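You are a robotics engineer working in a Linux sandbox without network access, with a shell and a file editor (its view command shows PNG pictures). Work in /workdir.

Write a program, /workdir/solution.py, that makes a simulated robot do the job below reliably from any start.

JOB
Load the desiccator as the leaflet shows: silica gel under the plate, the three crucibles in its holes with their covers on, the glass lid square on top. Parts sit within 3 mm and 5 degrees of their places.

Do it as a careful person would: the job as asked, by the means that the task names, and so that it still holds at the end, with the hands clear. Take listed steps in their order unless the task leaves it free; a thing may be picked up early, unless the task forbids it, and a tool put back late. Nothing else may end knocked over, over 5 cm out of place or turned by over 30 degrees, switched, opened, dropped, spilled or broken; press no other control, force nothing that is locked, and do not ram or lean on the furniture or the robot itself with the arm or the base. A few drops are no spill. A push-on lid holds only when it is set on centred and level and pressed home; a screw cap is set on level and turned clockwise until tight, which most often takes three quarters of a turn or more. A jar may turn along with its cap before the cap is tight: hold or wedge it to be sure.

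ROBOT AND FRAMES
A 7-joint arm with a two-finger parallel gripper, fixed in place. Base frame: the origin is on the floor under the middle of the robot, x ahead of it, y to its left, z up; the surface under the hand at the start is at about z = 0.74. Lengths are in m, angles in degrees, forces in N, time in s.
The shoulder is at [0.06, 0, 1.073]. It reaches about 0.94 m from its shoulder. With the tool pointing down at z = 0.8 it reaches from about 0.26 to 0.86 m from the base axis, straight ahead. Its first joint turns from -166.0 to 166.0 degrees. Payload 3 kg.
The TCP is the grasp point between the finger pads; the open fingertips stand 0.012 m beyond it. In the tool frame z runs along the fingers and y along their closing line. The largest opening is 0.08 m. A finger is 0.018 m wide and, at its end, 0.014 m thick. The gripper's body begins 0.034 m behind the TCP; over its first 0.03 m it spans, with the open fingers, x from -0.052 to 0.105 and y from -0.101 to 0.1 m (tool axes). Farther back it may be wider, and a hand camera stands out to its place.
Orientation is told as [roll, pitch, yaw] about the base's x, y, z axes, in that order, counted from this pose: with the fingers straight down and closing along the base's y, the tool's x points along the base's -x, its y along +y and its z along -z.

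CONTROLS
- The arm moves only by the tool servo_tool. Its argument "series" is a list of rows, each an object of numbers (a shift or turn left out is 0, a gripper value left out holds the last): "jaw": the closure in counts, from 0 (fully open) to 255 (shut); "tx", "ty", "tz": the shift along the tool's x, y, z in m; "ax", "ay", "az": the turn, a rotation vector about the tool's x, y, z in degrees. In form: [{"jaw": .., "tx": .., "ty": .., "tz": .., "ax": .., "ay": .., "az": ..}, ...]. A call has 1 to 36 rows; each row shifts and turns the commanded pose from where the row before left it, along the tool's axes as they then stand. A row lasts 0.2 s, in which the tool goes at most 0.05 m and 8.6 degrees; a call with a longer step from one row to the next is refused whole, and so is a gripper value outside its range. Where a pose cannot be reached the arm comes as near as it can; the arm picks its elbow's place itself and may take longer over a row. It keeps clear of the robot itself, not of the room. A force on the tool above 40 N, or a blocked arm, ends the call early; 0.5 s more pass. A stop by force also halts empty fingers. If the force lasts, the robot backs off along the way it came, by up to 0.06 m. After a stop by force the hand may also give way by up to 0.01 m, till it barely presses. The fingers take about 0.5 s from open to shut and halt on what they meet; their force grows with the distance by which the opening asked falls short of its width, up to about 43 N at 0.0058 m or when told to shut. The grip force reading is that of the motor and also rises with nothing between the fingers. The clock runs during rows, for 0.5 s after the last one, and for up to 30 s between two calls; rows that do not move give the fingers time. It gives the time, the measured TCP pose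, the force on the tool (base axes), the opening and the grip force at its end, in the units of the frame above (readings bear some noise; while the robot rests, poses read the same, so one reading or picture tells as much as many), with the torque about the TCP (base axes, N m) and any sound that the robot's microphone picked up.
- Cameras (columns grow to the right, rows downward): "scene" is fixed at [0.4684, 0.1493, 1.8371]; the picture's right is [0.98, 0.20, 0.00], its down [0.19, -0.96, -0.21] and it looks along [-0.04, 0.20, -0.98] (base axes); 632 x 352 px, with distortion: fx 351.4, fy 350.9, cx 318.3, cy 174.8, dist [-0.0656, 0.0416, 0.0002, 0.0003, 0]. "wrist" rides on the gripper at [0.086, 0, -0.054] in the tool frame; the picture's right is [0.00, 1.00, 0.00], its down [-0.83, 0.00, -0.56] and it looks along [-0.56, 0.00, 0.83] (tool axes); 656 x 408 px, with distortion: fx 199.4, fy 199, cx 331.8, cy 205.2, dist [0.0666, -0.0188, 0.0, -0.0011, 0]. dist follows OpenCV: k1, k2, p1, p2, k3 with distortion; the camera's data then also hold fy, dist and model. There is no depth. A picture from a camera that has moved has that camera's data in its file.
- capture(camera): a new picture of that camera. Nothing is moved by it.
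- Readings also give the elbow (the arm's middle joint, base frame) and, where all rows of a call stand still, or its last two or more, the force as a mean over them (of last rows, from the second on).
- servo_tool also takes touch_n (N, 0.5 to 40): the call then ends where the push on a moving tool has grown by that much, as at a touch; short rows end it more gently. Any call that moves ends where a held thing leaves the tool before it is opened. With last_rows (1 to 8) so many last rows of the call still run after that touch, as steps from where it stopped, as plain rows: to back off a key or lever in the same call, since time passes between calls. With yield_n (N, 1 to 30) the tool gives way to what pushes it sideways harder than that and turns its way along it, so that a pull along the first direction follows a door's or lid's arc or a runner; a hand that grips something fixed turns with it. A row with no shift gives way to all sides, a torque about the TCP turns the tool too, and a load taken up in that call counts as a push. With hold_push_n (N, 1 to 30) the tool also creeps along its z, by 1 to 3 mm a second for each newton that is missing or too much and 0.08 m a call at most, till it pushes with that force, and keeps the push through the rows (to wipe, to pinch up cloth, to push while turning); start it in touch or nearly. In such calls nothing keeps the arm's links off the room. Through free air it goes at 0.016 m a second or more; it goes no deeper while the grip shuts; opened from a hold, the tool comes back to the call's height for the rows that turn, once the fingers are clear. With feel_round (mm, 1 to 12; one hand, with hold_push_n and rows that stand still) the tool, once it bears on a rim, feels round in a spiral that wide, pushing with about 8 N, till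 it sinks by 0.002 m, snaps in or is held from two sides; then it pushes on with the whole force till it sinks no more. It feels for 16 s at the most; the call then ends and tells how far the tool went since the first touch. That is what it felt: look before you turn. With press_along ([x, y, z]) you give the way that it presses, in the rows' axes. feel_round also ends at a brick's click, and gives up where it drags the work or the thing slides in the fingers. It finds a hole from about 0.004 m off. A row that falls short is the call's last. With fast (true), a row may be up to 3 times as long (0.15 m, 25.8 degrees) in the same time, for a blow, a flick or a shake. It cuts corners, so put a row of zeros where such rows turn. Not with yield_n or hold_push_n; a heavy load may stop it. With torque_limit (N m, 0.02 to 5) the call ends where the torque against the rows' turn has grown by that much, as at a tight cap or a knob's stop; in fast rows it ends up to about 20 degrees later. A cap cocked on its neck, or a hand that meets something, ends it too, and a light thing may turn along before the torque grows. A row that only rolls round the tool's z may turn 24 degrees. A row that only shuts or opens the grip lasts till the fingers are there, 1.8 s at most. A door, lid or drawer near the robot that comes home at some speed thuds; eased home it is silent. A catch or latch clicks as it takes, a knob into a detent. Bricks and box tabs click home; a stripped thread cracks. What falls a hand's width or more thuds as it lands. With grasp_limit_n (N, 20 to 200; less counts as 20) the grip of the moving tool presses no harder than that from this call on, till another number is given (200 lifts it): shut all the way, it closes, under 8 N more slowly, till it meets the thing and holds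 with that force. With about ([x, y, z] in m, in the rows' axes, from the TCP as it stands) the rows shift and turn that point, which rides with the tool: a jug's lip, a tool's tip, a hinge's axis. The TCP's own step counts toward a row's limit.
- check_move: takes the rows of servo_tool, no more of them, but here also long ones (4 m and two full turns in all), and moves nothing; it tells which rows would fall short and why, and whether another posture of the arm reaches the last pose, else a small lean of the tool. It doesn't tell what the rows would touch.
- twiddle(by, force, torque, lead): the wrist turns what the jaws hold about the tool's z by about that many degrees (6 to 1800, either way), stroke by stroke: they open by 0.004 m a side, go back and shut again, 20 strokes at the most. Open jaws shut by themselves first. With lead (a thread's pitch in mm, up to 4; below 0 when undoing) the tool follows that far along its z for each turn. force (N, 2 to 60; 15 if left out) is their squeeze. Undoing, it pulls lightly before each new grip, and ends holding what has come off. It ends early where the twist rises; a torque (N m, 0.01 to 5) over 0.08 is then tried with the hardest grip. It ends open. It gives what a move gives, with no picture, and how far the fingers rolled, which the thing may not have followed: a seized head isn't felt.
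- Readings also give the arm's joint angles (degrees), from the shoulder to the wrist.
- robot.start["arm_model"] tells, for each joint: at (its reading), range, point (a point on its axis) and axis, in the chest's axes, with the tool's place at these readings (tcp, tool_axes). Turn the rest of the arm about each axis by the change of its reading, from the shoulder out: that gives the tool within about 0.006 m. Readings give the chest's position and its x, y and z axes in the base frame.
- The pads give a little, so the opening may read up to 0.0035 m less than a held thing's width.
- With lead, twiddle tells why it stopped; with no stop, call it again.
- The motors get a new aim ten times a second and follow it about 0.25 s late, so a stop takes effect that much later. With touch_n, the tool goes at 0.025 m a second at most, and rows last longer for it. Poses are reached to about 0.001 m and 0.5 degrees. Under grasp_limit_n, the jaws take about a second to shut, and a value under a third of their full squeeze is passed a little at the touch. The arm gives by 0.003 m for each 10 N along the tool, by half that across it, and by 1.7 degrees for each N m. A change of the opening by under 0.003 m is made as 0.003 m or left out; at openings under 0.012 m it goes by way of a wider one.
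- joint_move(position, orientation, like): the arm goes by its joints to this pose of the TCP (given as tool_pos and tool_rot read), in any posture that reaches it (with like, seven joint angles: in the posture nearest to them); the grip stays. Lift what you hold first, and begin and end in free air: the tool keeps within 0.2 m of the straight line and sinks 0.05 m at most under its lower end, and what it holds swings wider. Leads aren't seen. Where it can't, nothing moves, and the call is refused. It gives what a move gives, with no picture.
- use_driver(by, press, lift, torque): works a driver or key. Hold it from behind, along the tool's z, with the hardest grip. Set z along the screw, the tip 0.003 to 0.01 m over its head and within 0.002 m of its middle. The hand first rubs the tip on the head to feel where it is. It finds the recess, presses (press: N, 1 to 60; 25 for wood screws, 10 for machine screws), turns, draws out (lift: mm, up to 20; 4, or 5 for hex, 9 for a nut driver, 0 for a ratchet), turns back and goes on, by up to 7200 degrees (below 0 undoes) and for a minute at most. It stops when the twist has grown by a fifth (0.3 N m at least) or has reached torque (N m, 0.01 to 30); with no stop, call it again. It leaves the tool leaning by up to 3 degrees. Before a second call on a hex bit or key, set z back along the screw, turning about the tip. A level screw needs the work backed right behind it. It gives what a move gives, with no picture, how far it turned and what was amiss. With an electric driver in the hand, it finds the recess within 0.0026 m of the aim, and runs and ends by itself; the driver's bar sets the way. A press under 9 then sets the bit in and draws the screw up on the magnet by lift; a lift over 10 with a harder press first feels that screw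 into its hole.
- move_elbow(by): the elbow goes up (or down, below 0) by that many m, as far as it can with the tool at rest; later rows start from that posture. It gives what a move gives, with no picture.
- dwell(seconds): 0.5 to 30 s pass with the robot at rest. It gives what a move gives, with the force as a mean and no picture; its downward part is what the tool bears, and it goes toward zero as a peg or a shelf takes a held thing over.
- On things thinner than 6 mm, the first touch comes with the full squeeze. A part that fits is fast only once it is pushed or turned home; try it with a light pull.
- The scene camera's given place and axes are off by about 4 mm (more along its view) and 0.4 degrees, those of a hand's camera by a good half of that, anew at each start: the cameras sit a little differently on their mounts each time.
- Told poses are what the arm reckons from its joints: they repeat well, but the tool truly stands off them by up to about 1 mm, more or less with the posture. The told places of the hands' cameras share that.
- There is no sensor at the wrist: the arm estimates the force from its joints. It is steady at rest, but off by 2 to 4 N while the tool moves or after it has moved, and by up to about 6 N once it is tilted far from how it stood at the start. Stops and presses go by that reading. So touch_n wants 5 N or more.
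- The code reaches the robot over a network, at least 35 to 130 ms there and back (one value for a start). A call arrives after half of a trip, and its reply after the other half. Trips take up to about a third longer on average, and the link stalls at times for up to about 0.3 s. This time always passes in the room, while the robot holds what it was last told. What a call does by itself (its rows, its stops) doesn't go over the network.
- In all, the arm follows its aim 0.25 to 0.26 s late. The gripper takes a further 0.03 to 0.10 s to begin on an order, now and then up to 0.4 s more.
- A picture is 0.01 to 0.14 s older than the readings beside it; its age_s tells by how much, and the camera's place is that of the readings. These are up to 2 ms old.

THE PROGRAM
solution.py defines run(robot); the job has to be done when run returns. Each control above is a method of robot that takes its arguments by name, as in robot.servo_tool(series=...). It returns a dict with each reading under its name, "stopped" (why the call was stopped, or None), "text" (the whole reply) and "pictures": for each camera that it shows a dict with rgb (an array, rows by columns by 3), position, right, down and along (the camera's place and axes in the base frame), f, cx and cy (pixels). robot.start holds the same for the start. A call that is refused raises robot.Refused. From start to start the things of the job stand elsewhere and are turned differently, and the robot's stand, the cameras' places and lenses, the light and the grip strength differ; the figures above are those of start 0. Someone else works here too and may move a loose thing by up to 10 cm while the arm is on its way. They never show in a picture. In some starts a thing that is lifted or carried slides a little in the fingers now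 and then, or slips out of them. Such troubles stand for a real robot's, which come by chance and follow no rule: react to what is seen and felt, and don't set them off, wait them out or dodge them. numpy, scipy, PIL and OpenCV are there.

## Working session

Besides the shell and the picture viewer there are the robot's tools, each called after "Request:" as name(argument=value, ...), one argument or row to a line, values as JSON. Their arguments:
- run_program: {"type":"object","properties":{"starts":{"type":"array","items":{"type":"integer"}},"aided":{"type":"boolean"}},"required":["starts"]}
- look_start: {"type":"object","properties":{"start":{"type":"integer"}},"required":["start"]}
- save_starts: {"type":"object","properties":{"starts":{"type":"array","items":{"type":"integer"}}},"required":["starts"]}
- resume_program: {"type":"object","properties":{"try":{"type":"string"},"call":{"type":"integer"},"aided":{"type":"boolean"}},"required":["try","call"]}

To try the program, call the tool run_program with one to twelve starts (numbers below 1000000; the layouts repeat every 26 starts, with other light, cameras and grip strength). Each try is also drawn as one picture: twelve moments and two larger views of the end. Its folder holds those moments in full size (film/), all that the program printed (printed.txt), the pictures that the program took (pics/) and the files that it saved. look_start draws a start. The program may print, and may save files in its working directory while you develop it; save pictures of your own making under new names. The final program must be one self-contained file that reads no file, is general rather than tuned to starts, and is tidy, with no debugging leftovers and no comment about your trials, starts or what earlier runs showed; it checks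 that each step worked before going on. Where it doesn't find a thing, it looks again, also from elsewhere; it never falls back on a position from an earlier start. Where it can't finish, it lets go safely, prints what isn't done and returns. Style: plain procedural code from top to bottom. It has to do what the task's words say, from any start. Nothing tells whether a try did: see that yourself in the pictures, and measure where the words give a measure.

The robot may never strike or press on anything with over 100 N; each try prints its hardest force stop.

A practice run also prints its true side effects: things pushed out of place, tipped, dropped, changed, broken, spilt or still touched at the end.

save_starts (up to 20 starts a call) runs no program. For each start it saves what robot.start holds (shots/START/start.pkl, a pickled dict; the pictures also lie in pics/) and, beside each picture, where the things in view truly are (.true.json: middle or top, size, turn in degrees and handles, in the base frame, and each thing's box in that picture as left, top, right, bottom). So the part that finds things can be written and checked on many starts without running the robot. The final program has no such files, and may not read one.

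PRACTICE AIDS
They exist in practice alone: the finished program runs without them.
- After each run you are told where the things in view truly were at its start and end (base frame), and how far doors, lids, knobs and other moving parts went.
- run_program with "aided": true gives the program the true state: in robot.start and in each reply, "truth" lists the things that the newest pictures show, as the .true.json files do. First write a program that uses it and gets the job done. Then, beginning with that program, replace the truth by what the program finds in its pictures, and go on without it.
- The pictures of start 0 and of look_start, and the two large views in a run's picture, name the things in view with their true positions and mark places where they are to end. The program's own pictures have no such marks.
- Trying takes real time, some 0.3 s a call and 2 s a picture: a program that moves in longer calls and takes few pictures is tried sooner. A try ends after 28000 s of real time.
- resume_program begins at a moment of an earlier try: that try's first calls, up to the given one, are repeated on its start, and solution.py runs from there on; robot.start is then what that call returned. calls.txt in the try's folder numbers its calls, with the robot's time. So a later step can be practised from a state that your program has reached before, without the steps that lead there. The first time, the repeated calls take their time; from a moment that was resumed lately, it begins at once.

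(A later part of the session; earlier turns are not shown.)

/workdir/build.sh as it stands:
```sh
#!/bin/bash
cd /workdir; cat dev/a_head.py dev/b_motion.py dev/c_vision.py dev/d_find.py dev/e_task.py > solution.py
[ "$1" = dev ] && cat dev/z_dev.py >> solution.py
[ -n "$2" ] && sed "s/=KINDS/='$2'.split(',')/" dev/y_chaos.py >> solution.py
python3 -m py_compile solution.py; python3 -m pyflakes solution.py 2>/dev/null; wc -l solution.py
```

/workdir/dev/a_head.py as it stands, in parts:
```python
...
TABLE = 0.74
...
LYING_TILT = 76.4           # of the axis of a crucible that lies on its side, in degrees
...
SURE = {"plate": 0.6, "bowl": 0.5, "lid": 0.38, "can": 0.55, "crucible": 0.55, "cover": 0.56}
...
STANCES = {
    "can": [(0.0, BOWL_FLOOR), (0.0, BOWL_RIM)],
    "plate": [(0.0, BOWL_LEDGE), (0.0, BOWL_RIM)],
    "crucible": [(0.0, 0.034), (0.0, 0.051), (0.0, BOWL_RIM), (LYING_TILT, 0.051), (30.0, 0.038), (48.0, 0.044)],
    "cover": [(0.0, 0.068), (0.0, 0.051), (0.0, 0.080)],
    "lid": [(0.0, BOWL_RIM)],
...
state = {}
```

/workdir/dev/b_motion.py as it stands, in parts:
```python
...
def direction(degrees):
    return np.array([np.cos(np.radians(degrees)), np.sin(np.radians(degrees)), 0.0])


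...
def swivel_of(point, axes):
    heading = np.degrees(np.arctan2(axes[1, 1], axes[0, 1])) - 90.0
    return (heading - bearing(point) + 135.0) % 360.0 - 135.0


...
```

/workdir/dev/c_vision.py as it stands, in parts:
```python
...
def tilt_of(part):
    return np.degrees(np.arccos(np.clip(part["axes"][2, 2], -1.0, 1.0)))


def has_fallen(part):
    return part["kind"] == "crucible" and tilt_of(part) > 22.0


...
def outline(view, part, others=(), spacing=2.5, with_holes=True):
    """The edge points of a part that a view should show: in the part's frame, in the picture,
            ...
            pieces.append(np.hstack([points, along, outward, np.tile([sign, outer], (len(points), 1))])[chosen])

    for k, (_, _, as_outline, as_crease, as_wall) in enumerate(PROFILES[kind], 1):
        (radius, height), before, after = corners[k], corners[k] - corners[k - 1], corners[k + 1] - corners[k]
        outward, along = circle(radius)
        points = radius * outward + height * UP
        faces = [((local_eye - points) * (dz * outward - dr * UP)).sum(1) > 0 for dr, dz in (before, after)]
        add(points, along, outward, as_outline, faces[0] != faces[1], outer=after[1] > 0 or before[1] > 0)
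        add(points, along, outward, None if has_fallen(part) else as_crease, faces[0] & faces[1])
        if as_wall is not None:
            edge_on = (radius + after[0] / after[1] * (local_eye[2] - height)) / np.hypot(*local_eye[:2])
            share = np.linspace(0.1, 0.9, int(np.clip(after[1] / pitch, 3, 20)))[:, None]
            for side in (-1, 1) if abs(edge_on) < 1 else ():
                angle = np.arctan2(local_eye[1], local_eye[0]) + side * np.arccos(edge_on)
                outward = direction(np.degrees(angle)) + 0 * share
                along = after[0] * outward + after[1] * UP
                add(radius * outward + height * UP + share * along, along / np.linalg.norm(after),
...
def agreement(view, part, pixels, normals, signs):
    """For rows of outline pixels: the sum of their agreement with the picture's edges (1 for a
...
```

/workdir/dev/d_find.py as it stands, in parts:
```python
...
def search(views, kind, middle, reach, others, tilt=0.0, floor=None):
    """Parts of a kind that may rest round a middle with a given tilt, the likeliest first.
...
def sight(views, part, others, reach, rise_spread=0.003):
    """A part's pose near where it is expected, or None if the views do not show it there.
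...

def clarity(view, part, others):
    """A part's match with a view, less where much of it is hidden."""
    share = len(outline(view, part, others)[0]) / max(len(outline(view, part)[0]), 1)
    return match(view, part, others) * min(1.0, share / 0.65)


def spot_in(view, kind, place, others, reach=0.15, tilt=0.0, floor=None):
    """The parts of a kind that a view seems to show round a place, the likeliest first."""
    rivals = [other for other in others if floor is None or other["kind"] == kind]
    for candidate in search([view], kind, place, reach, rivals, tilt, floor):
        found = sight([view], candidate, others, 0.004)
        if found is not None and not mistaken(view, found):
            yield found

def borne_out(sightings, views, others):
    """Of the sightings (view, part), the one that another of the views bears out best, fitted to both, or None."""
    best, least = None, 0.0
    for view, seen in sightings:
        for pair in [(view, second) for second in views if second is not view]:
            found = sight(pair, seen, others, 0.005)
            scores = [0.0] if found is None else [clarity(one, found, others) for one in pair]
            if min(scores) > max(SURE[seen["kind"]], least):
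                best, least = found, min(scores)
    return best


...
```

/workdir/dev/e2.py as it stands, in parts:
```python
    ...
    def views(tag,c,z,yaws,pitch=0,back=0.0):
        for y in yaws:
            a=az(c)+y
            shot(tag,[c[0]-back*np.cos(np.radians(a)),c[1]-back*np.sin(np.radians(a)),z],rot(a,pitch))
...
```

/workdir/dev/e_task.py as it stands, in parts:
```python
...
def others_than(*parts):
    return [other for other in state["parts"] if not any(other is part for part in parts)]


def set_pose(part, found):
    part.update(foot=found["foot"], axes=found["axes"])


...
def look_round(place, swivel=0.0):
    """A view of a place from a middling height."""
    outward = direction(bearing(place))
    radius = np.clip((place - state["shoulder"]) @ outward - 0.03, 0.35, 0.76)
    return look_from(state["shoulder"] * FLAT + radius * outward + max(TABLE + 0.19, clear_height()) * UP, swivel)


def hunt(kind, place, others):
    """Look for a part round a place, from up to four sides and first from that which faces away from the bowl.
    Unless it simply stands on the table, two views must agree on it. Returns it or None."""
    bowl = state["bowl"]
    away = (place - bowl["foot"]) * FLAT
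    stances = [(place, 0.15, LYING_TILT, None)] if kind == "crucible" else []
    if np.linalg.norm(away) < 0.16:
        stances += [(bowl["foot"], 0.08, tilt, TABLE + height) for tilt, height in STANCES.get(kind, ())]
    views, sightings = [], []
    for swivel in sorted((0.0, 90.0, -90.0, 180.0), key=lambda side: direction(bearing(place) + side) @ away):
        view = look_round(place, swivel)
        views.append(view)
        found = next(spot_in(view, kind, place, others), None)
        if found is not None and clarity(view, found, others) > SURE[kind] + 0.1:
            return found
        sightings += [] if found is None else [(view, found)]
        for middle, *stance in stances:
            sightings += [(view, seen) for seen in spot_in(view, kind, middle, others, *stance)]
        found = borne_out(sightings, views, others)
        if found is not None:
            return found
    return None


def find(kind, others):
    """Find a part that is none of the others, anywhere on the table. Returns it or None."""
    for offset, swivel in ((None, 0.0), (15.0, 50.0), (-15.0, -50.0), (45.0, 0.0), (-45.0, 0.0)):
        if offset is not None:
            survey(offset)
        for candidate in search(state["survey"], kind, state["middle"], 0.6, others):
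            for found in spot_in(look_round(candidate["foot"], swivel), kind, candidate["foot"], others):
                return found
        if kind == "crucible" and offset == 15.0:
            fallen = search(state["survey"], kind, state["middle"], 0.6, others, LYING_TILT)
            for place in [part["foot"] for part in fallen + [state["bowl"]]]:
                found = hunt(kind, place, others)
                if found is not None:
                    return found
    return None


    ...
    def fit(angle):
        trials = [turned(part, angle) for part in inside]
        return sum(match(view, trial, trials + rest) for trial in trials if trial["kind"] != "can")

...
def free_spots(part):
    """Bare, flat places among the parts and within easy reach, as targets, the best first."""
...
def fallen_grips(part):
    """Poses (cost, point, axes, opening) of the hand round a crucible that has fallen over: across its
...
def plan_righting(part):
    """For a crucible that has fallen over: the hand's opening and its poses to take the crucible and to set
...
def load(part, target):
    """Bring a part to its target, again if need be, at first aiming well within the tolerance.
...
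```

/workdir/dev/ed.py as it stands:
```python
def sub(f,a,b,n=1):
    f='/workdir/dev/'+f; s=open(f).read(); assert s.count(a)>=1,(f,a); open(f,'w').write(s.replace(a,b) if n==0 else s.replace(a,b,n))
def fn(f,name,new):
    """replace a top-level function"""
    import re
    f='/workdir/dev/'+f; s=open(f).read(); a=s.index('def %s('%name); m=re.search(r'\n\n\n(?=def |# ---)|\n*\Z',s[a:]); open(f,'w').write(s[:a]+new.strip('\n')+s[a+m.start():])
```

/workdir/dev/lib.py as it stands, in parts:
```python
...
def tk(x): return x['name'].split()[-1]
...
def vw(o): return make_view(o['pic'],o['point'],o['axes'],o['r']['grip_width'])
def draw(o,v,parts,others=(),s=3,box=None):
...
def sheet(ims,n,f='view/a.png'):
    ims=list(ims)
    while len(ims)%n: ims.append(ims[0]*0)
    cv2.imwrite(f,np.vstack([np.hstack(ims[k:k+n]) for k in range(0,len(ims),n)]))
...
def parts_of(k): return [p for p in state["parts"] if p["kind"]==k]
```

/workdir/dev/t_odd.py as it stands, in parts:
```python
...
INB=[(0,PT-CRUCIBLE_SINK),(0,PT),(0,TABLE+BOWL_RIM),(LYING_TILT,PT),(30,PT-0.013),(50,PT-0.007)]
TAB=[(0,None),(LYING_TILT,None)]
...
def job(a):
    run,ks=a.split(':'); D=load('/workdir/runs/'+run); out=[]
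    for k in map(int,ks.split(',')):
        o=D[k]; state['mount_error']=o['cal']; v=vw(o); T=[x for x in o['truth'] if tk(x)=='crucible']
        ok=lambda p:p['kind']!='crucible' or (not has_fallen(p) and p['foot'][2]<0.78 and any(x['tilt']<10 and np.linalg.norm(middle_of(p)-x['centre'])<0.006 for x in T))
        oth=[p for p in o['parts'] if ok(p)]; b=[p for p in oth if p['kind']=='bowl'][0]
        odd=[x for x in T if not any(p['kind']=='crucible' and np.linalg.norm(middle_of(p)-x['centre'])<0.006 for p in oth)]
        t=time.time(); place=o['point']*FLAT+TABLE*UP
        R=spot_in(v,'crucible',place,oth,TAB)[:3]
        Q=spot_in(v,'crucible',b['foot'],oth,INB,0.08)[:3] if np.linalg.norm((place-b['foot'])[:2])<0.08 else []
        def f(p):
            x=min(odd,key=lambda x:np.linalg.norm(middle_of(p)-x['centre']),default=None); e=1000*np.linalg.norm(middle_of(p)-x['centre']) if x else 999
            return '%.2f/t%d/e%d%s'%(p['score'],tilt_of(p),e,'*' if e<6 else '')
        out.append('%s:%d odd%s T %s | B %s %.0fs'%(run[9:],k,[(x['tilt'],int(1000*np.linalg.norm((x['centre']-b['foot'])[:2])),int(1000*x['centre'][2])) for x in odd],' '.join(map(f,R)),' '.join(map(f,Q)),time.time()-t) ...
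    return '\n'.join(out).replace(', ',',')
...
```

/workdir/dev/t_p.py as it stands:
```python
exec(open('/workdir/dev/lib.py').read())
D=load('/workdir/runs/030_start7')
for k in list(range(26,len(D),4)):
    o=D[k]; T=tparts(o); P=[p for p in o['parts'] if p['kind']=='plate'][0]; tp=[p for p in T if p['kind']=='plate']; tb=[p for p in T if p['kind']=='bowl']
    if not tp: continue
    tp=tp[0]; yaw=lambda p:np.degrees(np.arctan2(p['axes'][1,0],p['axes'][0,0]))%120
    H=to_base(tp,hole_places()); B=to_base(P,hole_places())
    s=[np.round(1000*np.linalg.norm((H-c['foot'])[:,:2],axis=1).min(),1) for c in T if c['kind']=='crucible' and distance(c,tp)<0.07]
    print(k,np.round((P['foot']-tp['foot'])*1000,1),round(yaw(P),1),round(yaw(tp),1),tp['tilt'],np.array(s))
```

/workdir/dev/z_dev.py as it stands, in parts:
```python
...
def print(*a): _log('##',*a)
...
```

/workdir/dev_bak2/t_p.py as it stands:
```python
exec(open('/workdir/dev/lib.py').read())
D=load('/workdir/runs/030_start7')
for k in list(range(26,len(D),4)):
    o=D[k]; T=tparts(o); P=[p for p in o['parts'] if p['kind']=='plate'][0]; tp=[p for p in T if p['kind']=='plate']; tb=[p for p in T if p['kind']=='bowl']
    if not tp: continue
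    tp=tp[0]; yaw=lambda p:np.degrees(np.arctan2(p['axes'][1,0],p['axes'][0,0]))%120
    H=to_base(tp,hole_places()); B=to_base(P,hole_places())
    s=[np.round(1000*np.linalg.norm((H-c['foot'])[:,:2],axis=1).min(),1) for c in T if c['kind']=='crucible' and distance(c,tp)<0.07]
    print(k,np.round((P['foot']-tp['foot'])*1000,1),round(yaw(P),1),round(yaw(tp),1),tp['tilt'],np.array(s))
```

View /workdir/view/a.png

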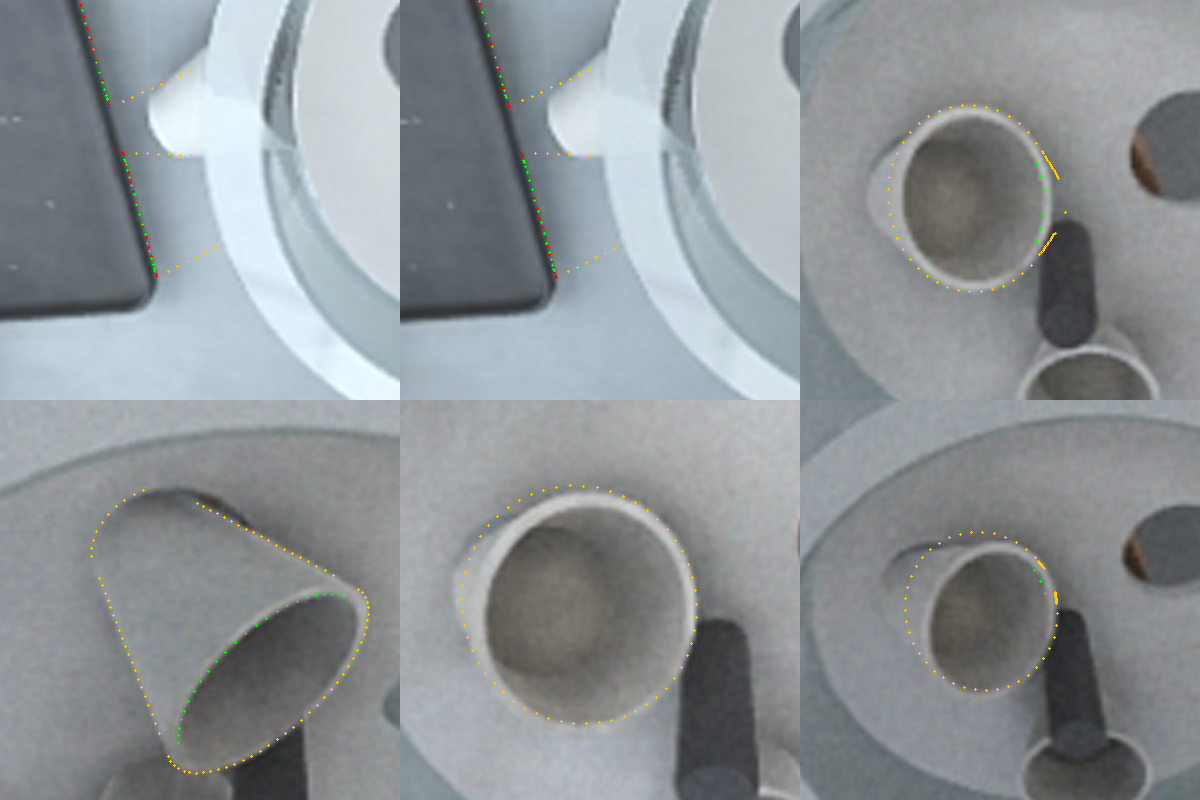

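```bash
cd /workdir; cat > /tmp/p.py <<'E'
exec(open('/workdir/dev/ed.py').read())
sub('c_vision.py','''None if has_fallen(part) else as_crease''','''None if as_crease == -1 and tilt_of(part) > 55.0 else as_crease''')
fn('d_find.py','clarity','''def clarity(view, part, others):
    """A part's match with a view, less where much of it is hidden or where only some of its sides agree."""
    _, pixels, normals, signs = outline(view, part, others)
    if len(pixels) < 8:
        return 0.0
    sides = np.round(np.arctan2(normals[:, 1], normals[:, 0]) / (np.pi / 4)) % 8
    total, seen = np.array([agreement(view, part, pixels[None, sides == side], normals[sides == side],
                                      signs[sides == side]) for side in np.unique(sides)])[..., 0].T
    weights = np.minimum(seen, 0.08 * len(pixels))
    even = (weights * total / np.maximum(seen, 1e-6)).sum() / max(weights.sum(), 1e-6)
    return even * min(1.0, seen.sum() / len(outline(view, part)[0]) / 0.6)
''')
E
python3 /tmp/p.py
python3 - <<'E'
s=open('/workdir/dev/t_odd.py').read()
s=s.replace("R=spot_in(v,'crucible',place,oth,TAB)[:3]","G=lambda m,r,st:sorted([dict(p,score=clarity(v,p,oth)) for t,f in st for p in spot_in(v,'crucible',m,oth,r,t,f)],key=lambda p:-p['score'])[:3]\n        R=G(place,.15,TAB)").replace("spot_in(v,'crucible',b['foot'],oth,INB,0.08)[:3]","G(b['foot'],.08,[(t,TABLE+h) for t,h in STANCES['crucible']])").replace(" %.0fs'","'").replace(",time.time()-t))","))")
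open('/workdir/dev/t_odd.py','w').write(s)
E
export OMP_NUM_THREADS=1 OPENBLAS_NUM_THREADS=1; time python3 dev/t_odd.py $(cat dev/odd.txt) | sed 's/odd\[[^]]*\]//'
```

```text
0:32  T  | B 
0:33  T  | B 
0:34  T 0.44/t73/e108 | B 
0:37  T 0.38/t76/e88 | B 
0:70  T  | B 
0:71  T 0.59/t70/e33 | B 
0:72  T 0.60/t70/e29 | B 
4:33  T  | B 
4:34  T 0.51/t75/e53 0.43/t76/e93 | B 
4:38  T  | B 
5:47  T  | B 0.85/t0/e2*
5:48  T  | B 0.87/t0/e3*
5:50  T  | B 
5:51  T  | B 
5:66  T  | B 0.89/t77/e1*
5:68  T  | B 
10:37  T 0.48/t70/e16 | B 
10:38  T 0.43/t73/e148 0.38/t72/e220 0.36/t72/e181 | B 
10:40  T 0.78/t70/e2* | B 
10:57  T  | B 0.92/t38/e1* 0.91/t38/e1* 0.78/t37/e18
10:58  T  | B 0.72/t38/e1* 0.54/t78/e2*
10:59  T 0.37/t72/e108 | B 0.77/t29/e7 0.74/t44/e14
2:15  T  | B 
2:42  T  | B 0.67/t76/e0*
2:43  T  | B 0.62/t76/e1* 0.58/t74/e39
7:49  T 0.43/t76/e124 | B 0.72/t77/e2* -0.01/t63/e162
7:50  T  | B 0.69/t77/e1* 0.62/t48/e91 0.54/t48/e62
7:56  T 0.87/t77/e0* | B 
7:59  T 0.73/t77/e1* | B 
23:51  T  | B 
23:52  T 0.70/t77/e2* | B 
real	1m45.593s
user	3m9.199s
sys	0m0.400s
```

```bash
cd /workdir; sed -i 's/None if as_crease == -1 and tilt_of(part) > 55.0 else as_crease/None if tilt_of(part) > 55.0 else as_crease/' dev/c_vision.py
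export OMP_NUM_THREADS=1 OPENBLAS_NUM_THREADS=1; time python3 dev/t_odd.py $(cat dev/odd.txt) | sed 's/odd\[[^]]*\]//' | grep /
```

```text
0:33  T 0.57/t74/e7 0.52/t75/e31 | B 
0:34  T 0.90/t81/e2* 0.44/t73/e108 | B 
0:37  T 0.94/t80/e1* 0.38/t76/e88 | B 
0:71  T 0.59/t70/e28 0.59/t70/e33 | B 
0:72  T 0.60/t70/e29 0.59/t70/e32 | B 
4:34  T 0.51/t75/e53 0.42/t76/e89 | B 
4:38  T  | B 0.52/t78/e161
5:47  T  | B 0.85/t0/e2*
5:48  T  | B 0.87/t0/e3*
5:66  T  | B 0.89/t77/e1*
10:37  T 0.72/t73/e4* | B 
10:38  T 0.68/t64/e74 0.43/t73/e148 0.38/t72/e220 | B 
10:40  T 0.78/t70/e2* 0.54/t82/e28 | B 
10:57  T  | B 0.92/t38/e1* 0.91/t38/e1* 0.78/t37/e18
10:58  T  | B 0.72/t38/e1* 0.54/t78/e2*
10:59  T 0.37/t72/e108 0.28/t73/e102 | B 0.77/t29/e7 0.74/t44/e14
2:42  T  | B 0.72/t76/e1*
2:43  T  | B 0.63/t76/e1*
7:49  T  | B 0.90/t77/e2* -0.01/t63/e162
7:50  T  | B 0.62/t48/e91 0.59/t79/e1* 0.54/t48/e62
7:56  T 0.87/t77/e0* | B 
7:59  T 0.85/t77/e1* | B 
23:52  T 0.70/t77/e2* | B 
real	1m33.912s
user	2m58.505s
sys	0m0.352s
```

```bash
cd /workdir; cat > /tmp/p.py <<'E'
exec(open('/workdir/dev/ed.py').read())
fn('d_find.py','borne_out','''def borne_out(sightings, views, others):
    """Of the sightings (view, part), the one that another of the views bears out best, fitted to both, or None."""
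    fits = []
    for view, seen in sightings:
        for pair in [(view, second) for second in views if second is not view]:
            found = sight(pair, seen, others, 0.005)
            scores = [0.0] if found is None else [clarity(one, found, others) for one in pair]
            if min(scores) > SURE[seen["kind"]] - 0.15 and np.mean(scores) > SURE[seen["kind"]] + 0.06:
                fits.append((np.mean(scores), found))
    return max(fits, key=lambda fit: fit[0])[1] if fits else None
''')
sub('e_task.py','''        view = look_round(place, swivel)
        views.append(view)
''','''        likely = [seen["foot"] for view, seen in sightings if clarity(view, seen, others) > 0.7]
        view = look_round(likely[-1] if likely else place, swivel)
        views.append(view)
''')
sub('e_task.py','''            for place in [part["foot"] for part in fallen + [state["bowl"]]]:
''','''            round_bowl = [state["bowl"]["foot"] + 0.12 * direction(angle) for angle in range(0, 360, 90)]
            for place in [part["foot"] for part in fallen] + round_bowl:
''')
E
python3 /tmp/p.py; ./build.sh dev crucible
```

```text
1634 solution.py
```

Request:
run_program(
  starts=[0,2,4,5,7,10],
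  aided=true,
)

```text
start 0: the program ran to its end; ended at 290 s after 158 calls; force stops 0; side effects: none; picture: runs/031_start0/film.png
truly, at the start (base frame, m): desiccator bowl middle [0.516, 0.454, 0.783], turned -26.0 degrees; silica gel can middle [0.808, 0.092, 0.755], turned -9.0 degrees; porcelain plate middle [0.262, 0.552, 0.77], turned -21.0 degrees; crucible middle [0.655, 0.345, 0.764], turned -45.0 degrees; crucible cover middle [0.55, 0.224, 0.753], turned -169.0 degrees; crucible middle [0.706, 0.294, 0.764], turned -45.0 degrees; crucible cover middle [0.646, 0.235, 0.755], turned -45.0 degrees; crucible middle [0.757, 0.243, 0.764], turned -45.0 degrees; crucible cover middle [0.699, 0.182, 0.755], turned -45.0 degrees; desiccator lid middle [0.389, 0.699, 0.783], turned -41.0 degrees; desiccator tray middle [0.331, 0.632, 0.745], turned -41.0 degrees
truly, at the end (base frame, m): desiccator bowl middle [0.516, 0.454, 0.783], turned -26.0 degrees; porcelain plate middle [0.516, 0.456, 0.812], turned -46.0 degrees; crucible middle [0.545, 0.483, 0.794], turned -149.0 degrees; crucible cover middle [0.55, 0.224, 0.753], turned -169.0 degrees; crucible middle [0.528, 0.414, 0.804], turned -73.0 degrees; crucible cover middle [0.646, 0.235, 0.755], turned -45.0 degrees; crucible middle [0.757, 0.243, 0.764], turned -45.0 degrees; crucible cover middle [0.699, 0.182, 0.755], turned -45.0 degrees; desiccator lid middle [0.389, 0.699, 0.783], turned -41.0 degrees; crucible tray middle [0.7, 0.241, 0.745], turned -45.0 degrees; desiccator tray middle [0.331, 0.632, 0.745], turned -41.0 degrees
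cru 248.4/0 cru 41.0/2 cru 41.8/44 cru 320.3/0 cov 232.5/7 cov 254.7/0 cov 327.8/0 lid 276.0/0 pla 2.0/0 can 1.4/0
cpu 53 pics 53 pick_up:5 slide_can:1 find_again:2 hunt:2 let_go:2 right_fallen:1 ['Not done: a crucible is not in its hole, nor are the steps after that.']

start 2: the program ran to its end; ended at 680 s after 438 calls; force stops 0; side effects: none; picture: runs/031_start2/film.png
truly, at the start (base frame, m): desiccator bowl middle [0.549, 0.521, 0.783], turned -51.0 degrees; silica gel can middle [0.854, 0.118, 0.755], turned 174.0 degrees; porcelain plate middle [0.244, 0.629, 0.77], turned -37.0 degrees; crucible middle [0.694, 0.369, 0.764], turned -43.0 degrees; crucible cover middle [0.621, 0.218, 0.753], turned 111.0 degrees; crucible middle [0.747, 0.32, 0.764], turned -43.0 degrees; crucible cover middle [0.69, 0.258, 0.755], turned -43.0 degrees; crucible middle [0.8, 0.271, 0.764], turned -43.0 degrees; crucible cover middle [0.744, 0.208, 0.755], turned -43.0 degrees; desiccator lid middle [0.407, 0.734, 0.783], turned -57.0 degrees
truly, at the end (base frame, m): desiccator bowl middle [0.549, 0.521, 0.783], turned -51.0 degrees; porcelain plate middle [0.549, 0.523, 0.812], turned -64.0 degrees; crucible middle [0.584, 0.54, 0.794], turned -26.0 degrees; crucible cover middle [0.547, 0.485, 0.819], turned 100.0 degrees; crucible middle [0.516, 0.544, 0.794], turned -95.0 degrees; crucible cover middle [0.585, 0.541, 0.819], turned -16.0 degrees; crucible middle [0.546, 0.484, 0.794], turned 47.0 degrees; crucible cover middle [0.517, 0.545, 0.819], turned -38.0 degrees; desiccator lid middle [0.548, 0.522, 0.865], turned -75.0 degrees; desiccator tray middle [0.333, 0.686, 0.745], turned -57.0 degrees
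cru 37.1/0 cru 39.8/2 cru 40.2/0 cov 36.1/0 cov 41.2/2 cov 40.0/0 lid 1.4/0 pla 2.0/0 can 2.0/0
cpu 64 pics 136 pick_up:13 set_upright:1 slide_can:2 find_again:20 hunt:20 let_go:3 ['The desiccator is loaded.']

start 4: the program ran to its end; ended at 1078 s after 516 calls; force stops 0; side effects: none; picture: runs/031_start4/film.png
truly, at the start (base frame, m): desiccator bowl middle [0.474, 0.411, 0.783], turned -38.0 degrees; silica gel can middle [0.878, 0.115, 0.755], turned -17.0 degrees; porcelain plate middle [0.221, 0.485, 0.77], turned -25.0 degrees; crucible middle [0.619, 0.31, 0.764], turned -45.0 degrees; crucible cover middle [0.539, 0.24, 0.755], turned 64.0 degrees; crucible middle [0.67, 0.259, 0.764], turned -45.0 degrees; crucible cover middle [0.611, 0.199, 0.755], turned -45.0 degrees; crucible middle [0.721, 0.208, 0.764], turned -45.0 degrees; crucible cover middle [0.663, 0.147, 0.755], turned -45.0 degrees; desiccator lid middle [0.358, 0.623, 0.783], turned -45.0 degrees; desiccator tray middle [0.296, 0.56, 0.745], turned -45.0 degrees
truly, at the end (base frame, m): desiccator bowl middle [0.474, 0.411, 0.783], turned -38.0 degrees; silica gel can middle [0.474, 0.413, 0.761], turned 16.0 degrees; porcelain plate middle [0.472, 0.411, 0.812], turned -52.0 degrees; crucible middle [0.544, 0.435, 0.755], turned 12.0 degrees; crucible cover middle [0.539, 0.24, 0.755], turned 64.0 degrees; crucible middle [0.544, 0.342, 0.76], turned -54.0 degrees; crucible cover middle [0.611, 0.199, 0.755], turned -44.0 degrees; crucible middle [0.738, 0.354, 0.76], turned 114.0 degrees; crucible cover middle [0.663, 0.147, 0.755], turned -45.0 degrees; desiccator lid middle [0.358, 0.623, 0.783], turned -45.0 degrees; crucible tray middle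 [0.665, 0.205, 0.745], turned -45.0 degrees
cru 74.0/77 cru 98.3/0 cru 270.1/0 cov 182.9/0 cov 252.4/0 cov 324.7/0 lid 241.7/0 pla 2.0/0 can 2.0/0
cpu 314 pics 154 pick_up:19 find_again:20 hunt:30 let_go:17 right_fallen:4 ['Not done: a crucible is not in its hole, nor are the steps after that.']

start 5: the program ran to its end; ended at 1847 s after 879 calls; force stops 0; side effects: none; picture: runs/031_start5/film.png
truly, at the start (base frame, m): desiccator bowl middle [0.498, 0.501, 0.783], turned -53.0 degrees; silica gel can middle [0.797, 0.055, 0.755], turned 66.0 degrees; porcelain plate middle [0.262, 0.58, 0.77], turned -24.0 degrees; crucible middle [0.69, 0.38, 0.764], turned -45.0 degrees; crucible cover middle [0.614, 0.296, 0.755], turned 161.0 degrees; crucible middle [0.741, 0.33, 0.764], turned -45.0 degrees; crucible cover middle [0.682, 0.27, 0.755], turned -45.0 degrees; crucible middle [0.792, 0.279, 0.764], turned -45.0 degrees; crucible cover middle [0.734, 0.218, 0.755], turned -45.0 degrees; desiccator lid middle [0.396, 0.719, 0.783], turned -44.0 degrees; crucible tray middle [0.735, 0.276, 0.745], turned -45.0 degrees
truly, at the end (base frame, m): desiccator bowl middle [0.498, 0.501, 0.783], turned -53.0 degrees; silica gel can middle [0.498, 0.501, 0.761], turned 110.0 degrees; porcelain plate middle [0.499, 0.502, 0.812], turned -46.0 degrees; crucible middle [0.527, 0.529, 0.794], turned -131.0 degrees; crucible cover middle [0.614, 0.295, 0.755], turned 161.0 degrees; crucible middle [0.525, 0.328, 0.755], turned 127.0 degrees; crucible cover middle [0.682, 0.27, 0.755], turned -45.0 degrees; crucible middle [0.461, 0.513, 0.794], turned 92.0 degrees; crucible cover middle [0.734, 0.218, 0.755], turned -45.0 degrees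; desiccator lid middle [0.396, 0.719, 0.783], turned -44.0 degrees; crucible tray middle [0.736, 0.276, 0.745], turned -45.0 degrees
cru 40.3/0 cru 175.1/77 cru 38.9/0 cov 236.4/0 cov 295.3/0 cov 368.5/0 lid 240.7/0 pla 1.4/0 can 0.0/0
cpu 499 pics 241 pick_up:7 find_again:53 hunt:53 let_go:3 right_fallen:49 ['Not done: a crucible is not in its hole, nor are the steps after that.']

start 7: the program ran to its end; ended at 729 s after 416 calls; force stops 0; side effects: none; picture: runs/031_start7/film.png
truly, at the start (base frame, m): desiccator bowl middle [0.62, 0.458, 0.783], turned -48.0 degrees; silica gel can middle [0.883, 0.062, 0.755], turned 136.0 degrees; porcelain plate middle [0.338, 0.55, 0.77], turned -27.0 degrees; crucible middle [0.725, 0.345, 0.764], turned -45.0 degrees; crucible cover middle [0.56, 0.301, 0.751], turned 126.0 degrees; crucible middle [0.776, 0.294, 0.764], turned -45.0 degrees; crucible cover middle [0.717, 0.235, 0.755], turned -45.0 degrees; crucible middle [0.827, 0.243, 0.764], turned -45.0 degrees; crucible cover middle [0.769, 0.182, 0.755], turned -45.0 degrees; desiccator lid middle [0.481, 0.681, 0.783], turned -47.0 degrees
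truly, at the end (base frame, m): desiccator bowl middle [0.622, 0.459, 0.783], turned -47.0 degrees; porcelain plate middle [0.624, 0.459, 0.812], turned -48.0 degrees; crucible middle [0.587, 0.471, 0.794], turned -170.0 degrees; crucible cover middle [0.56, 0.301, 0.751], turned 126.0 degrees; crucible middle [0.632, 0.421, 0.794], turned 95.0 degrees; crucible cover middle [0.717, 0.235, 0.755], turned -45.0 degrees; crucible middle [0.653, 0.485, 0.794], turned 9.0 degrees; crucible cover middle [0.769, 0.182, 0.755], turned -45.0 degrees; desiccator lid middle [0.481, 0.681, 0.783], turned -47.0 degrees; desiccator tray middle [0.416, 0.621, 0.745], turned -47.0 degrees
cru 37.0/2 cru 39.3/1 cru 40.5/3 cov 169.7/0 cov 243.3/0 cov 313.6/0 lid 263.0/0 pla 2.0/0 can 1.0/0
cpu 125 pics 115 pick_up:8 set_upright:11 find_again:6 hunt:6 let_go:3 right_fallen:3 ['Not done: a crucible is not in its hole, nor are the steps after that.']

start 10: the program ran to its end; ended at 644 s after 396 calls; force stops 0; side effects: none; picture: runs/031_start10/film.png
truly, at the start (base frame, m): desiccator bowl middle [0.614, 0.349, 0.783], turned -48.0 degrees; silica gel can middle [0.869, -0.064, 0.755], turned -75.0 degrees; porcelain plate middle [0.348, 0.423, 0.77], turned -26.0 degrees; crucible middle [0.767, 0.221, 0.764], turned -48.0 degrees; crucible cover middle [0.669, 0.147, 0.755], turned 69.0 degrees; crucible middle [0.815, 0.168, 0.764], turned -48.0 degrees; crucible cover middle [0.753, 0.112, 0.755], turned -48.0 degrees; crucible middle [0.863, 0.114, 0.764], turned -48.0 degrees; crucible cover middle [0.802, 0.056, 0.755], turned -48.0 degrees; desiccator lid middle [0.486, 0.559, 0.783], turned -46.0 degrees; desiccator tray middle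 [0.423, 0.497, 0.745], turned -46.0 degrees
truly, at the end (base frame, m): desiccator bowl middle [0.614, 0.349, 0.783], turned -48.0 degrees; porcelain plate middle [0.613, 0.349, 0.812], turned -47.0 degrees; crucible middle [0.622, 0.311, 0.794], turned 49.0 degrees; crucible cover middle [0.669, 0.147, 0.755], turned 69.0 degrees; crucible middle [0.576, 0.36, 0.794], turned -15.0 degrees; crucible cover middle [0.753, 0.112, 0.755], turned -48.0 degrees; crucible middle [0.642, 0.375, 0.794], turned 60.0 degrees; crucible cover middle [0.802, 0.056, 0.755], turned -48.0 degrees; desiccator lid middle [0.486, 0.559, 0.783], turned -46.0 degrees; desiccator tray middle [0.423, 0.497, 0.745], turned -46.0 degrees
cru 38.8/2 cru 39.6/1 cru 38.2/3 cov 209.4/0 cov 274.8/0 cov 348.1/0 lid 245.9/0 pla 1.0/0 can 0.0/0
cpu 65 pics 107 pick_up:8 set_upright:13 find_again:5 hunt:5 let_go:3 right_fallen:1 ['Not done: a crucible is not in its hole, nor are the steps after that.']
```

```bash
cd /workdir; cat > dev/tl.sh <<'E'
#!/bin/bash
# tl.sh run pattern skip n : one-line digest
grep -E "$2" /workdir/runs/$1/log.txt | tail -${3:-40} | head -${4:-40} | sed -E 's/^ +//; s/, /,/g; s/crucible/c/g; s/ call.*//; s/ t=.*//; s/right_fallen/rf/; s/locate //; s/stopped in row [0-9]+: the//; s/force on the tool changed by as much/touch/' | cut -c1-${5:-110}
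E
chmod +x dev/tl.sh; dev/tl.sh 031_start10 "locate.*(plate|cruc)|is_seated|set_upr|pic " 34; echo; dev/tl.sh 031_start2 "< hunt|< come_over|< pick_up|seated," 50 30
```

```text
< set_upright None
pic 97
(<c [574.9,359.7,775.2] 0 err[0,-1,1] t2> 0.9559)
(<c [576.4,359.8,774.9] 2 err[1,-1,1] t2> 0.9643)
pic 98
(<c [574.1,361.1,775.6] 0 err[-1,0,2] t2> 0.9174)
(<c [575.4,361.4,775.3] 2 err[0,0,1] t2> 0.9394)
> set_upright <c [574.1,361.1,775.6] 0 err[-1,0,2] t2> -52.5 0 ()
pic 99
(<c [572.9,361.8,775.6] 1 err[-2,1,2] t2> 0.7441)
< set_upright None
pic 100
(<c [575.6,360.2,775.4] 0 err[0,-1,1] t2> 0.9574)
(<c [577.0,360.5,775.1] 2 err[0,-1,1] t2> 0.9621)
pic 101
(<c [574.5,361.3,775.5] 0 err[-2,0,1] t2> 0.9071)
(<c [575.4,361.7,775.5] 2 err[-1,0,1] t2> 0.9171)
> set_upright <c [574.5,361.3,775.5] 0 err[-2,0,1] t2> -52.5 0 ()
pic 102
(<c [574.1,361.9,775.4] 1 err[-2,1,1] t2> 0.8198)
< set_upright None
pic 103
(<c [575.9,359.8,775.2] 0 err[0,-1,1] t2> 0.9572)
(<c [577.2,360.2,774.8] 2 err[1,-1,1] t2> 0.966)
pic 104
(<c [575.0,360.9,775.6] 0 err[-1,0,2] t2> 0.9271)
(<c [576.0,361.3,775.3] 1 err[0,0,1] t2> 0.9373)
> set_upright <c [575.0,360.9,775.6] 0 err[-1,0,2] t2> -52.5 0 ()
pic 105
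(<c [573.9,361.8,775.6] 1 err[-2,1,2] t2> 0.7082)
< set_upright None
pic 106
(<c [576.3,359.4,775.0] 0 err[0,-1,1] t1> 0.9656)
(<c [576.8,359.6,774.8] 1 err[1,0,1] t1> 0.9679)

< come_over <cover [689.3,258.6,743.7] 0 err[-1,1,0] t0>
< pick_up True
< come_over <cover [583.9,541.2,806.7] 5 err[0,1,-1] t5>
< pick_up True
## cover seated,0.2 mm off
< come_over <cover [621.4,218.9,742.1] 7 err[-1,0,0] t7>
< hunt <cover [621.3,216.8,744.6] 0 err[0,-1,3] t7>
< come_over <cover [621.2,218.9,742.4] 7 err[-1,0,0] t7>
< hunt <cover [621.1,216.7,744.7] 0 err[0,-1,3] t7>
< come_over <cover [620.7,218.7,743.1] 7 err[-1,0,1] t7>
< hunt <cover [621.4,216.7,745.0] 0 err[0,-1,3] t7>
< come_over <cover [621.0,219.0,742.8] 7 err[-1,0,1] t7>
< hunt <cover [621.8,216.9,744.5] 0 err[1,-1,3] t7>
< come_over <cover [621.3,219.0,742.1] 7 err[-1,0,0] t7>
< hunt <cover [621.1,216.8,744.6] 0 err[0,-1,3] t7>
< come_over <cover [621.1,218.9,742.4] 8 err[-1,0,0] t7>
< hunt <cover [621.3,217.1,744.7] 0 err[0,-1,3] t7>
< come_over <cover [621.5,218.8,742.1] 7 err[0,0,0] t7>
< hunt <cover [621.3,216.9,744.6] 0 err[0,-1,3] t7>
< come_over <cover [620.8,218.7,742.9] 7 err[-1,0,1] t7>
< hunt <cover [621.3,216.8,744.5] 0 err[0,-1,2] t7>
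< come_over <cover [621.5,219.0,742.0] 7 err[0,0,0] t7>
< hunt <cover [621.1,216.6,744.5] 0 err[0,-1,3] t7>
< come_over <cover [621.1,218.9,742.5] 7 err[-1,0,0] t7>
< hunt <cover [621.3,216.9,744.8] 0 err[0,-1,3] t7>
< come_over <cover [621.2,219.0,742.2] 7 err[-1,0,0] t7>
< hunt <cover [621.4,216.7,744.7] 0 err[0,-1,3] t7>
< come_over <cover [620.6,218.7,743.2] 7 err[-1,0,1] t7>
< hunt <cover [621.2,216.9,744.8] 0 err[0,-1,3] t7>
< come_over <cover [620.4,218.6,743.4] 7 err[-2,0,1] t7>
```

```bash
cd /workdir; sed -i "s#D=load('/workdir/runs/030_start7')#D=load('/workdir/runs/'+sys.argv[1])#; s/range(26,len(D),4)/range(*map(int,sys.argv[2:5]))/" dev/t_p.py; python3 dev/t_p.py 031_start10 40 76 3; python3 dev/t_p.py 031_start7 55 115 5; dev/tl.sh 031_start10 "CHAOS|locate.*plate|> is_seated|seated,|> set_upr|< put_down|< rig" 32 16
```

```text
40 [0.9 0.4 0. ] 41.2 41.0 0 [2.9]
43 [ 0.5 -0.3  0.1] 41.1 41.0 0 [0.6]
46 [ 0.5 -0.3  0.1] 41.1 41.0 0 [0.6]
49 [ 0.5 -0.3  0.1] 41.1 41.0 0 [0.6]
52 [ 0.6 -0.   0.1] 40.9 41.0 0 [0.6 0.6]
55 [0.9 0.4 0.1] 41.9 41.0 0 [0.6 0.6]
58 [0.9 0.4 0.1] 41.9 41.0 0 [0.6 0.6]
61 [0.2 0.9 0.1] 41.9 41.0 0 [0.6 0.6]
64 [ 0.8 -0.7  0.1] 40.8 41.0 0 [0.6 2.5 0.6]
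67 [ 0.3 -0.6  0.1] 49.0 41.0 0 [0.8 0.7 0.7]
70 [-0.1  0.5  0.1] 49.0 41.0 0 [0.6 0.3 0.6]
73 [-0.   0.5  0.1] 49.0 42.0 0 [0.2 0.1 0.1]
55 [ 1.2 -0.3 -0.4] 38.3 39.0 0 [0.4 0.6]
60 [ 1.6 -0.7 -0.4] 38.3 39.0 0 [0.4 0.6]
65 [ 1.6 -0.7 -0.4] 38.3 39.0 0 [0.4 0.6]
70 [ 1.6 -0.7 -0.4] 38.3 39.0 0 [0.4 0.6]
75 [ 1.6 -0.7 -0.4] 38.3 40.0 0 [0.7 0.9 0.1]
80 [ 1.6  0.6 -0.5] 33.4 40.0 0 [0.7 0.6 0.1]
85 [ 1.4  0.4 -0.5] 34.0 40.0 0 [0.9 0.5 0.1]
90 [-0.1  0.9 -0.5] 32.8 40.0 0 [0.5 0.5 0.1]
95 [ 0.5  3.1 -0.5] 32.8 41.0 0 [0.3 0.5 0.7]
100 [ 0.3  3.1 -0.5] 32.8 41.0 0 [0.9 0.6 0.7]
105 [ 0.8  4.  -0.5] 32.8 42.0 0 [0.1 0.2 0.1]
110 [ 0.5  3.7 -0.5] 32.8 42.0 0 [0.1 0.2 0.1]
(<plate [614.6,349.0,786.1] 0 err[1,0,0] t0> 0.9147)
< put_down True
> is_seated <c [643.8,375.0,774.0] 0 err[0,1,-23] t0> (<plate [614.6,349.0,786.1] 0 err[1,0,0] t0> [-0.0195,0.
(<plate [615.5,349.7,786.1] 0 err[0,0,0] t0> 0.8789)
## c seated,1.0 mm off
CHAOS c 0 15
< put_down False
(<plate [615.6,350.0,786.1] 0 err[1,0,0] t0> 0.7189)
< put_down True
> is_seated <c [623.1,311.2,774.1] 0 err[1,-2,-24] t0> (<plate [615.6,350.0,786.1] 0 err[1,0,0] t0> [0.039,0.0
(<plate [615.9,350.4,786.1] 0 err[1,0,0] t0> 0.751)
## c seated,1.5 mm off
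CHAOS c 2 9
< put_down False
(<plate [615.8,349.3,786.1] 0 err[1,-1,0] t0> 0.66)
< put_down True
```

```bash
cd /workdir; dev/tl.sh 031_start5 "locate.*cruc|right_fallen|< hunt|^ *move" 22 12; echo; dev/tl.sh 031_start4 "CHAOS|< hunt|< pick_up|< put_d|< right_f|^ *move|< load" 200 42 100; echo;  dev/tl.sh 031_start0 "CHAOS|< hunt|< pick_up|< put_d|right_f|^ *move|< load" 10
```

```text
> rf <c [537.1,342.9,750.5] 76 err[0,0,0] t77>
(<c [536.8,343.8,749.4] 76 err[-1,1,-1] t77> 0.2954)
(<c [536.6,344.9,747.7] 75 err[0,2,-2] t77> 0.2491)
< rf True
(<c [523.1,321.1,742.8] 0 err[-2,-7,8] t77> 0.1639)
(<c [537.4,342.8,751.6] 76 err[0,0,1] t77> 0.7817)
(<c [537.3,342.8,751.5] 76 err[0,0,1] t77> 0.7813)
(<c [659.0,382.9,755.9] 78 err[151,65,5] t77> 0.3845)
(<c [657.6,381.1,758.5] 80 err[150,63,7] t77> 0.3754)
(<c [384.8,376.7,753.7] 72 err[-154,35,5] t77> 0.331)
(<c [383.3,377.9,754.0] 71 err[-155,36,6] t77> 0.5211)
(<c [536.7,342.9,751.3] 76 err[-1,0,1] t77> 0.7929)

move [0.8124,0.1071,0.93] at [0.8146,0.1089,0.9313] None [0.8,-1.3,-1.3] 0.08
< pick_up True
< put_down True
< load True
< pick_up True
move [0.4743,0.4108,0.8267] at [0.4735,0.4107,0.8297]  touch  [-0.3,0.2,-2.9] 0.0136
< put_down True
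< load True
< pick_up True
CHAOS c 3 7
move [0.5034,0.4346,0.8967] at [0.5226,0.4138,0.8961] chaos: the held thing left [-0.4,-0.3,-0.6] 0.
< put_down False
< hunt <c [689.1,226.0,755.2] 62 err[11,-17,1] t0>
< rf False
< load False
< pick_up True
CHAOS c 7 14
move [0.5034,0.4346,0.8961] at [0.5548,0.38,0.8961] chaos: the held thing left [-0.2,-0.5,-1.0] 0.05
< put_down False
< hunt <c [544.6,341.6,742.3] 0 err[1,0,2] t0>
< load False
< hunt <c [721.3,207.0,745.1] 0 err[0,-1,1] t0>
< hunt None
move [0.6165,0.5175,0.93] at [0.6158,0.5191,0.9268] None [-1.8,0.1,-1.4] 0.08
move [-0.1096,0.4774,0.93] at [-0.1102,0.479,0.9275] None [-1.1,0.9,-0.5] 0.08
< hunt None
< hunt None
< hunt None
< hunt None
< hunt None
< hunt None
< hunt None
move [0.4842,-0.1281,0.93] at [0.486,-0.1284,0.9276] None [-0.9,-1.6,-1.3] 0.08
< load False
< pick_up False
< hunt <c [716.3,207.7,755.1] 77 err[0,0,0] t77>
< hunt None
move [0.6537,-0.1375,0.93] at [0.6533,-0.1391,0.9264] None [0.1,-0.5,-1.7] 0.08
move [0.5985,0.5362,0.93] at [0.6084,0.4145,0.9308] None [-2.6,-1.0,-1.1] 0.08
move [0.5985,0.5362,0.93] at [0.6099,0.4141,0.9306] None [-3.0,-0.4,-0.7] 0.08
move [0.6273,0.5056,0.93] at [0.6123,0.4142,0.9307] None [-3.0,-0.8,-1.2] 0.08
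< hunt <c [754.5,618.7,761.5] 76 err[192,190,11] t77>

< put_down True
< load True
< pick_up True
CHAOS c 8 11
move [0.4801,0.4669,0.8966] at [0.4818,0.4666,0.8966] chaos: the held thing left [-0.3,-0.5,-0.6] 0.0531
< put_down False
< hunt <c [521.9,425.9,788.2] 44 err[1,0,-1] t44>
> rf <c [521.9,425.9,788.2] 44 err[1,0,-1] t44>
< rf False
< load False
```

```bash
cd /workdir; cat > dev/t_e.py <<'E'
exec(open('/workdir/dev/lib.py').read()); rload=load; exec(open('/workdir/dev/e_task.py').read()); load=rload
D=load('/workdir/runs/031_start0'); o=D[-1]; state['mount_error']=o['cal']; v=vw(o); state['parts']=o['parts']; state['held']=None
for p in state['parts']: state[p['kind']]=p
state['survey']=[vw(q) for q in D[:3]]
c=[p for p in parts_of('crucible') if p['foot'][2]>0.83][0]; oth=others_than(c)
f=next(spot_in(v,'crucible',state['bowl']['foot'],oth,.08,48,TABLE+.044)); set_pose(c,f); print(c['foot'],tilt_of(c),c['axes'][:,2])
G=fallen_grips(c); print(len(G))
for g in sorted(G,key=lambda g:g[0])[:5]: print(round(g[0],2),g[1].round(3),swivel_of(g[1],g[2]).round(),g[2][:,2].round(2),round(g[3],3))
print(len(free_spots(c)),plan_righting(c))
sheet([draw(o,v,[c],oth,s=4,box=600)],1)
E
python3 dev/t_e.py
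```

```text
[0.52268052 0.42762184 0.79108848] 44.944599417349615 [ 0.32571783 -0.62685004  0.70779017]
28
6.7 [0.529 0.415 0.807] -104.0 [ 0.04 -0.08 -1.  ] 0.053
6.7 [0.529 0.415 0.807] 76.0 [ 0.04 -0.08 -1.  ] 0.053
7.44 [0.529 0.415 0.807] -104.0 [ 0.  0. -1.] 0.053
7.44 [0.529 0.415 0.807] 76.0 [ 0.  0. -1.] 0.053
7.7 [0.529 0.416 0.807] -104.0 [ 0.04 -0.08 -1.  ] 0.053
4 (np.float64(0.052800000000000055), (array([0.52919488, 0.41508483, 0.80724428]), array([[ 4.59326073e-01, -8.87358247e-01,  4.01858243e-02],
       [-8.83981581e-01, -4.61080624e-01, -7.73383671e-02],
       [ 8.71557427e-02, -6.93889390e-18, -9.96194698e-01]])), (array([0.49186702, 0.30954155, 0.76142407]), array([[-0.22803222,  0.93495924, -0.27175822],
       [ 0.60098021,  0.35475516,  0.71622033],
       [ 0.76604444,  0.        , -0.64278761]])))
```

View /workdir/view/a.png

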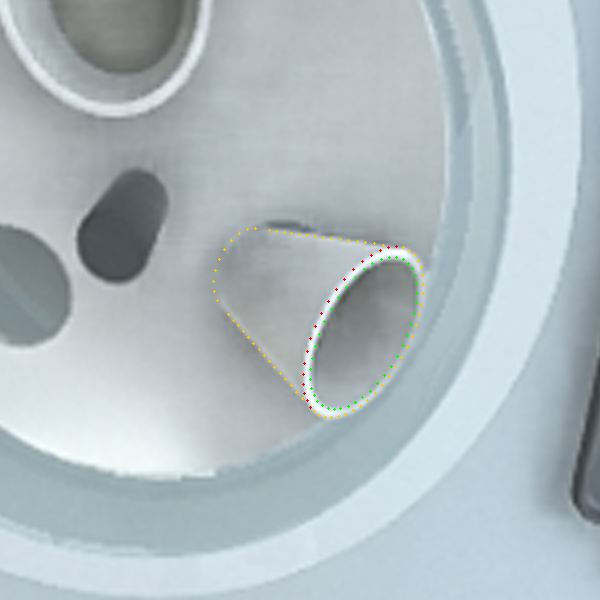

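```bash
cd /workdir; grep -n -E "^ *pic|< hunt <crucible .(689.1|754.5)" runs/031_start4/log.txt | grep -B4 "hunt" | sed 's/ call.*//' | cut -c1-60 | tr '\n' ' ' | tr -s ' ' | cut -c1-500; cat > dev/t_f.py <<'E'
exec(open('/workdir/dev/lib.py').read())
import re
run='/workdir/runs/'+sys.argv[1]; D=load(run); L=open(run+'/log.txt').read().split('\n'); ims=[]
for pat in sys.argv[2:]:
    e=[k for k,l in enumerate(L) if '< hunt <crucible ['+pat in l][0]; s=max(k for k in range(e) if '> hunt' in L[k])
    ks=[int(l.split()[1]) for l in L[s:e] if l.strip().startswith('pic')]; foot=np.array(eval(re.search(r'\[.*?\]',L[e]).group()))/1000
    o=D[ks[0]]; state['mount_error']=o['cal']; V=[vw(D[k]) for k in ks]
    T=[x for x in o['truth'] if tk(x)=='crucible']
    oth=[p for p in o['parts'] if p['foot'][2]<0.83]
    S=[(v,p) for v in V for p in spot_in(v,'crucible',foot,oth,.05,LYING_TILT)]
    f=borne_out(S,V,oth); print(ks,f and (f['foot'],[round(clarity(v,f,oth),2) for v in V]))
    if f: ims+=[draw(D[k],v,[f],oth,s=4,box=300) for k,v in zip(ks,V)]
sheet(ims,4)
E
python3 dev/t_f.py 031_start4 689.1 754.5
```

```text
170: pic 32 176: pic 33 209: pic 34 244: pic 35 290: < hunt <crucible [689.1, 226.0, 755.2] 62 err[11, -17 -- 1398: pic 117 1404: pic 118 1419: pic 119 1439: pic 120 1471: < hunt <crucible [754.5, 618.7, 761.5] 76 err[192, 
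[33, 34, 35] (array([0.69022821, 0.22425417, 0.75337771]), [np.float64(0.62), np.float64(0.0), np.float64(0.8)])
[118, 119, 120] (array([0.75426126, 0.61791039, 0.76165027]), [np.float64(0.0), np.float64(0.56), np.float64(0.69)])
```

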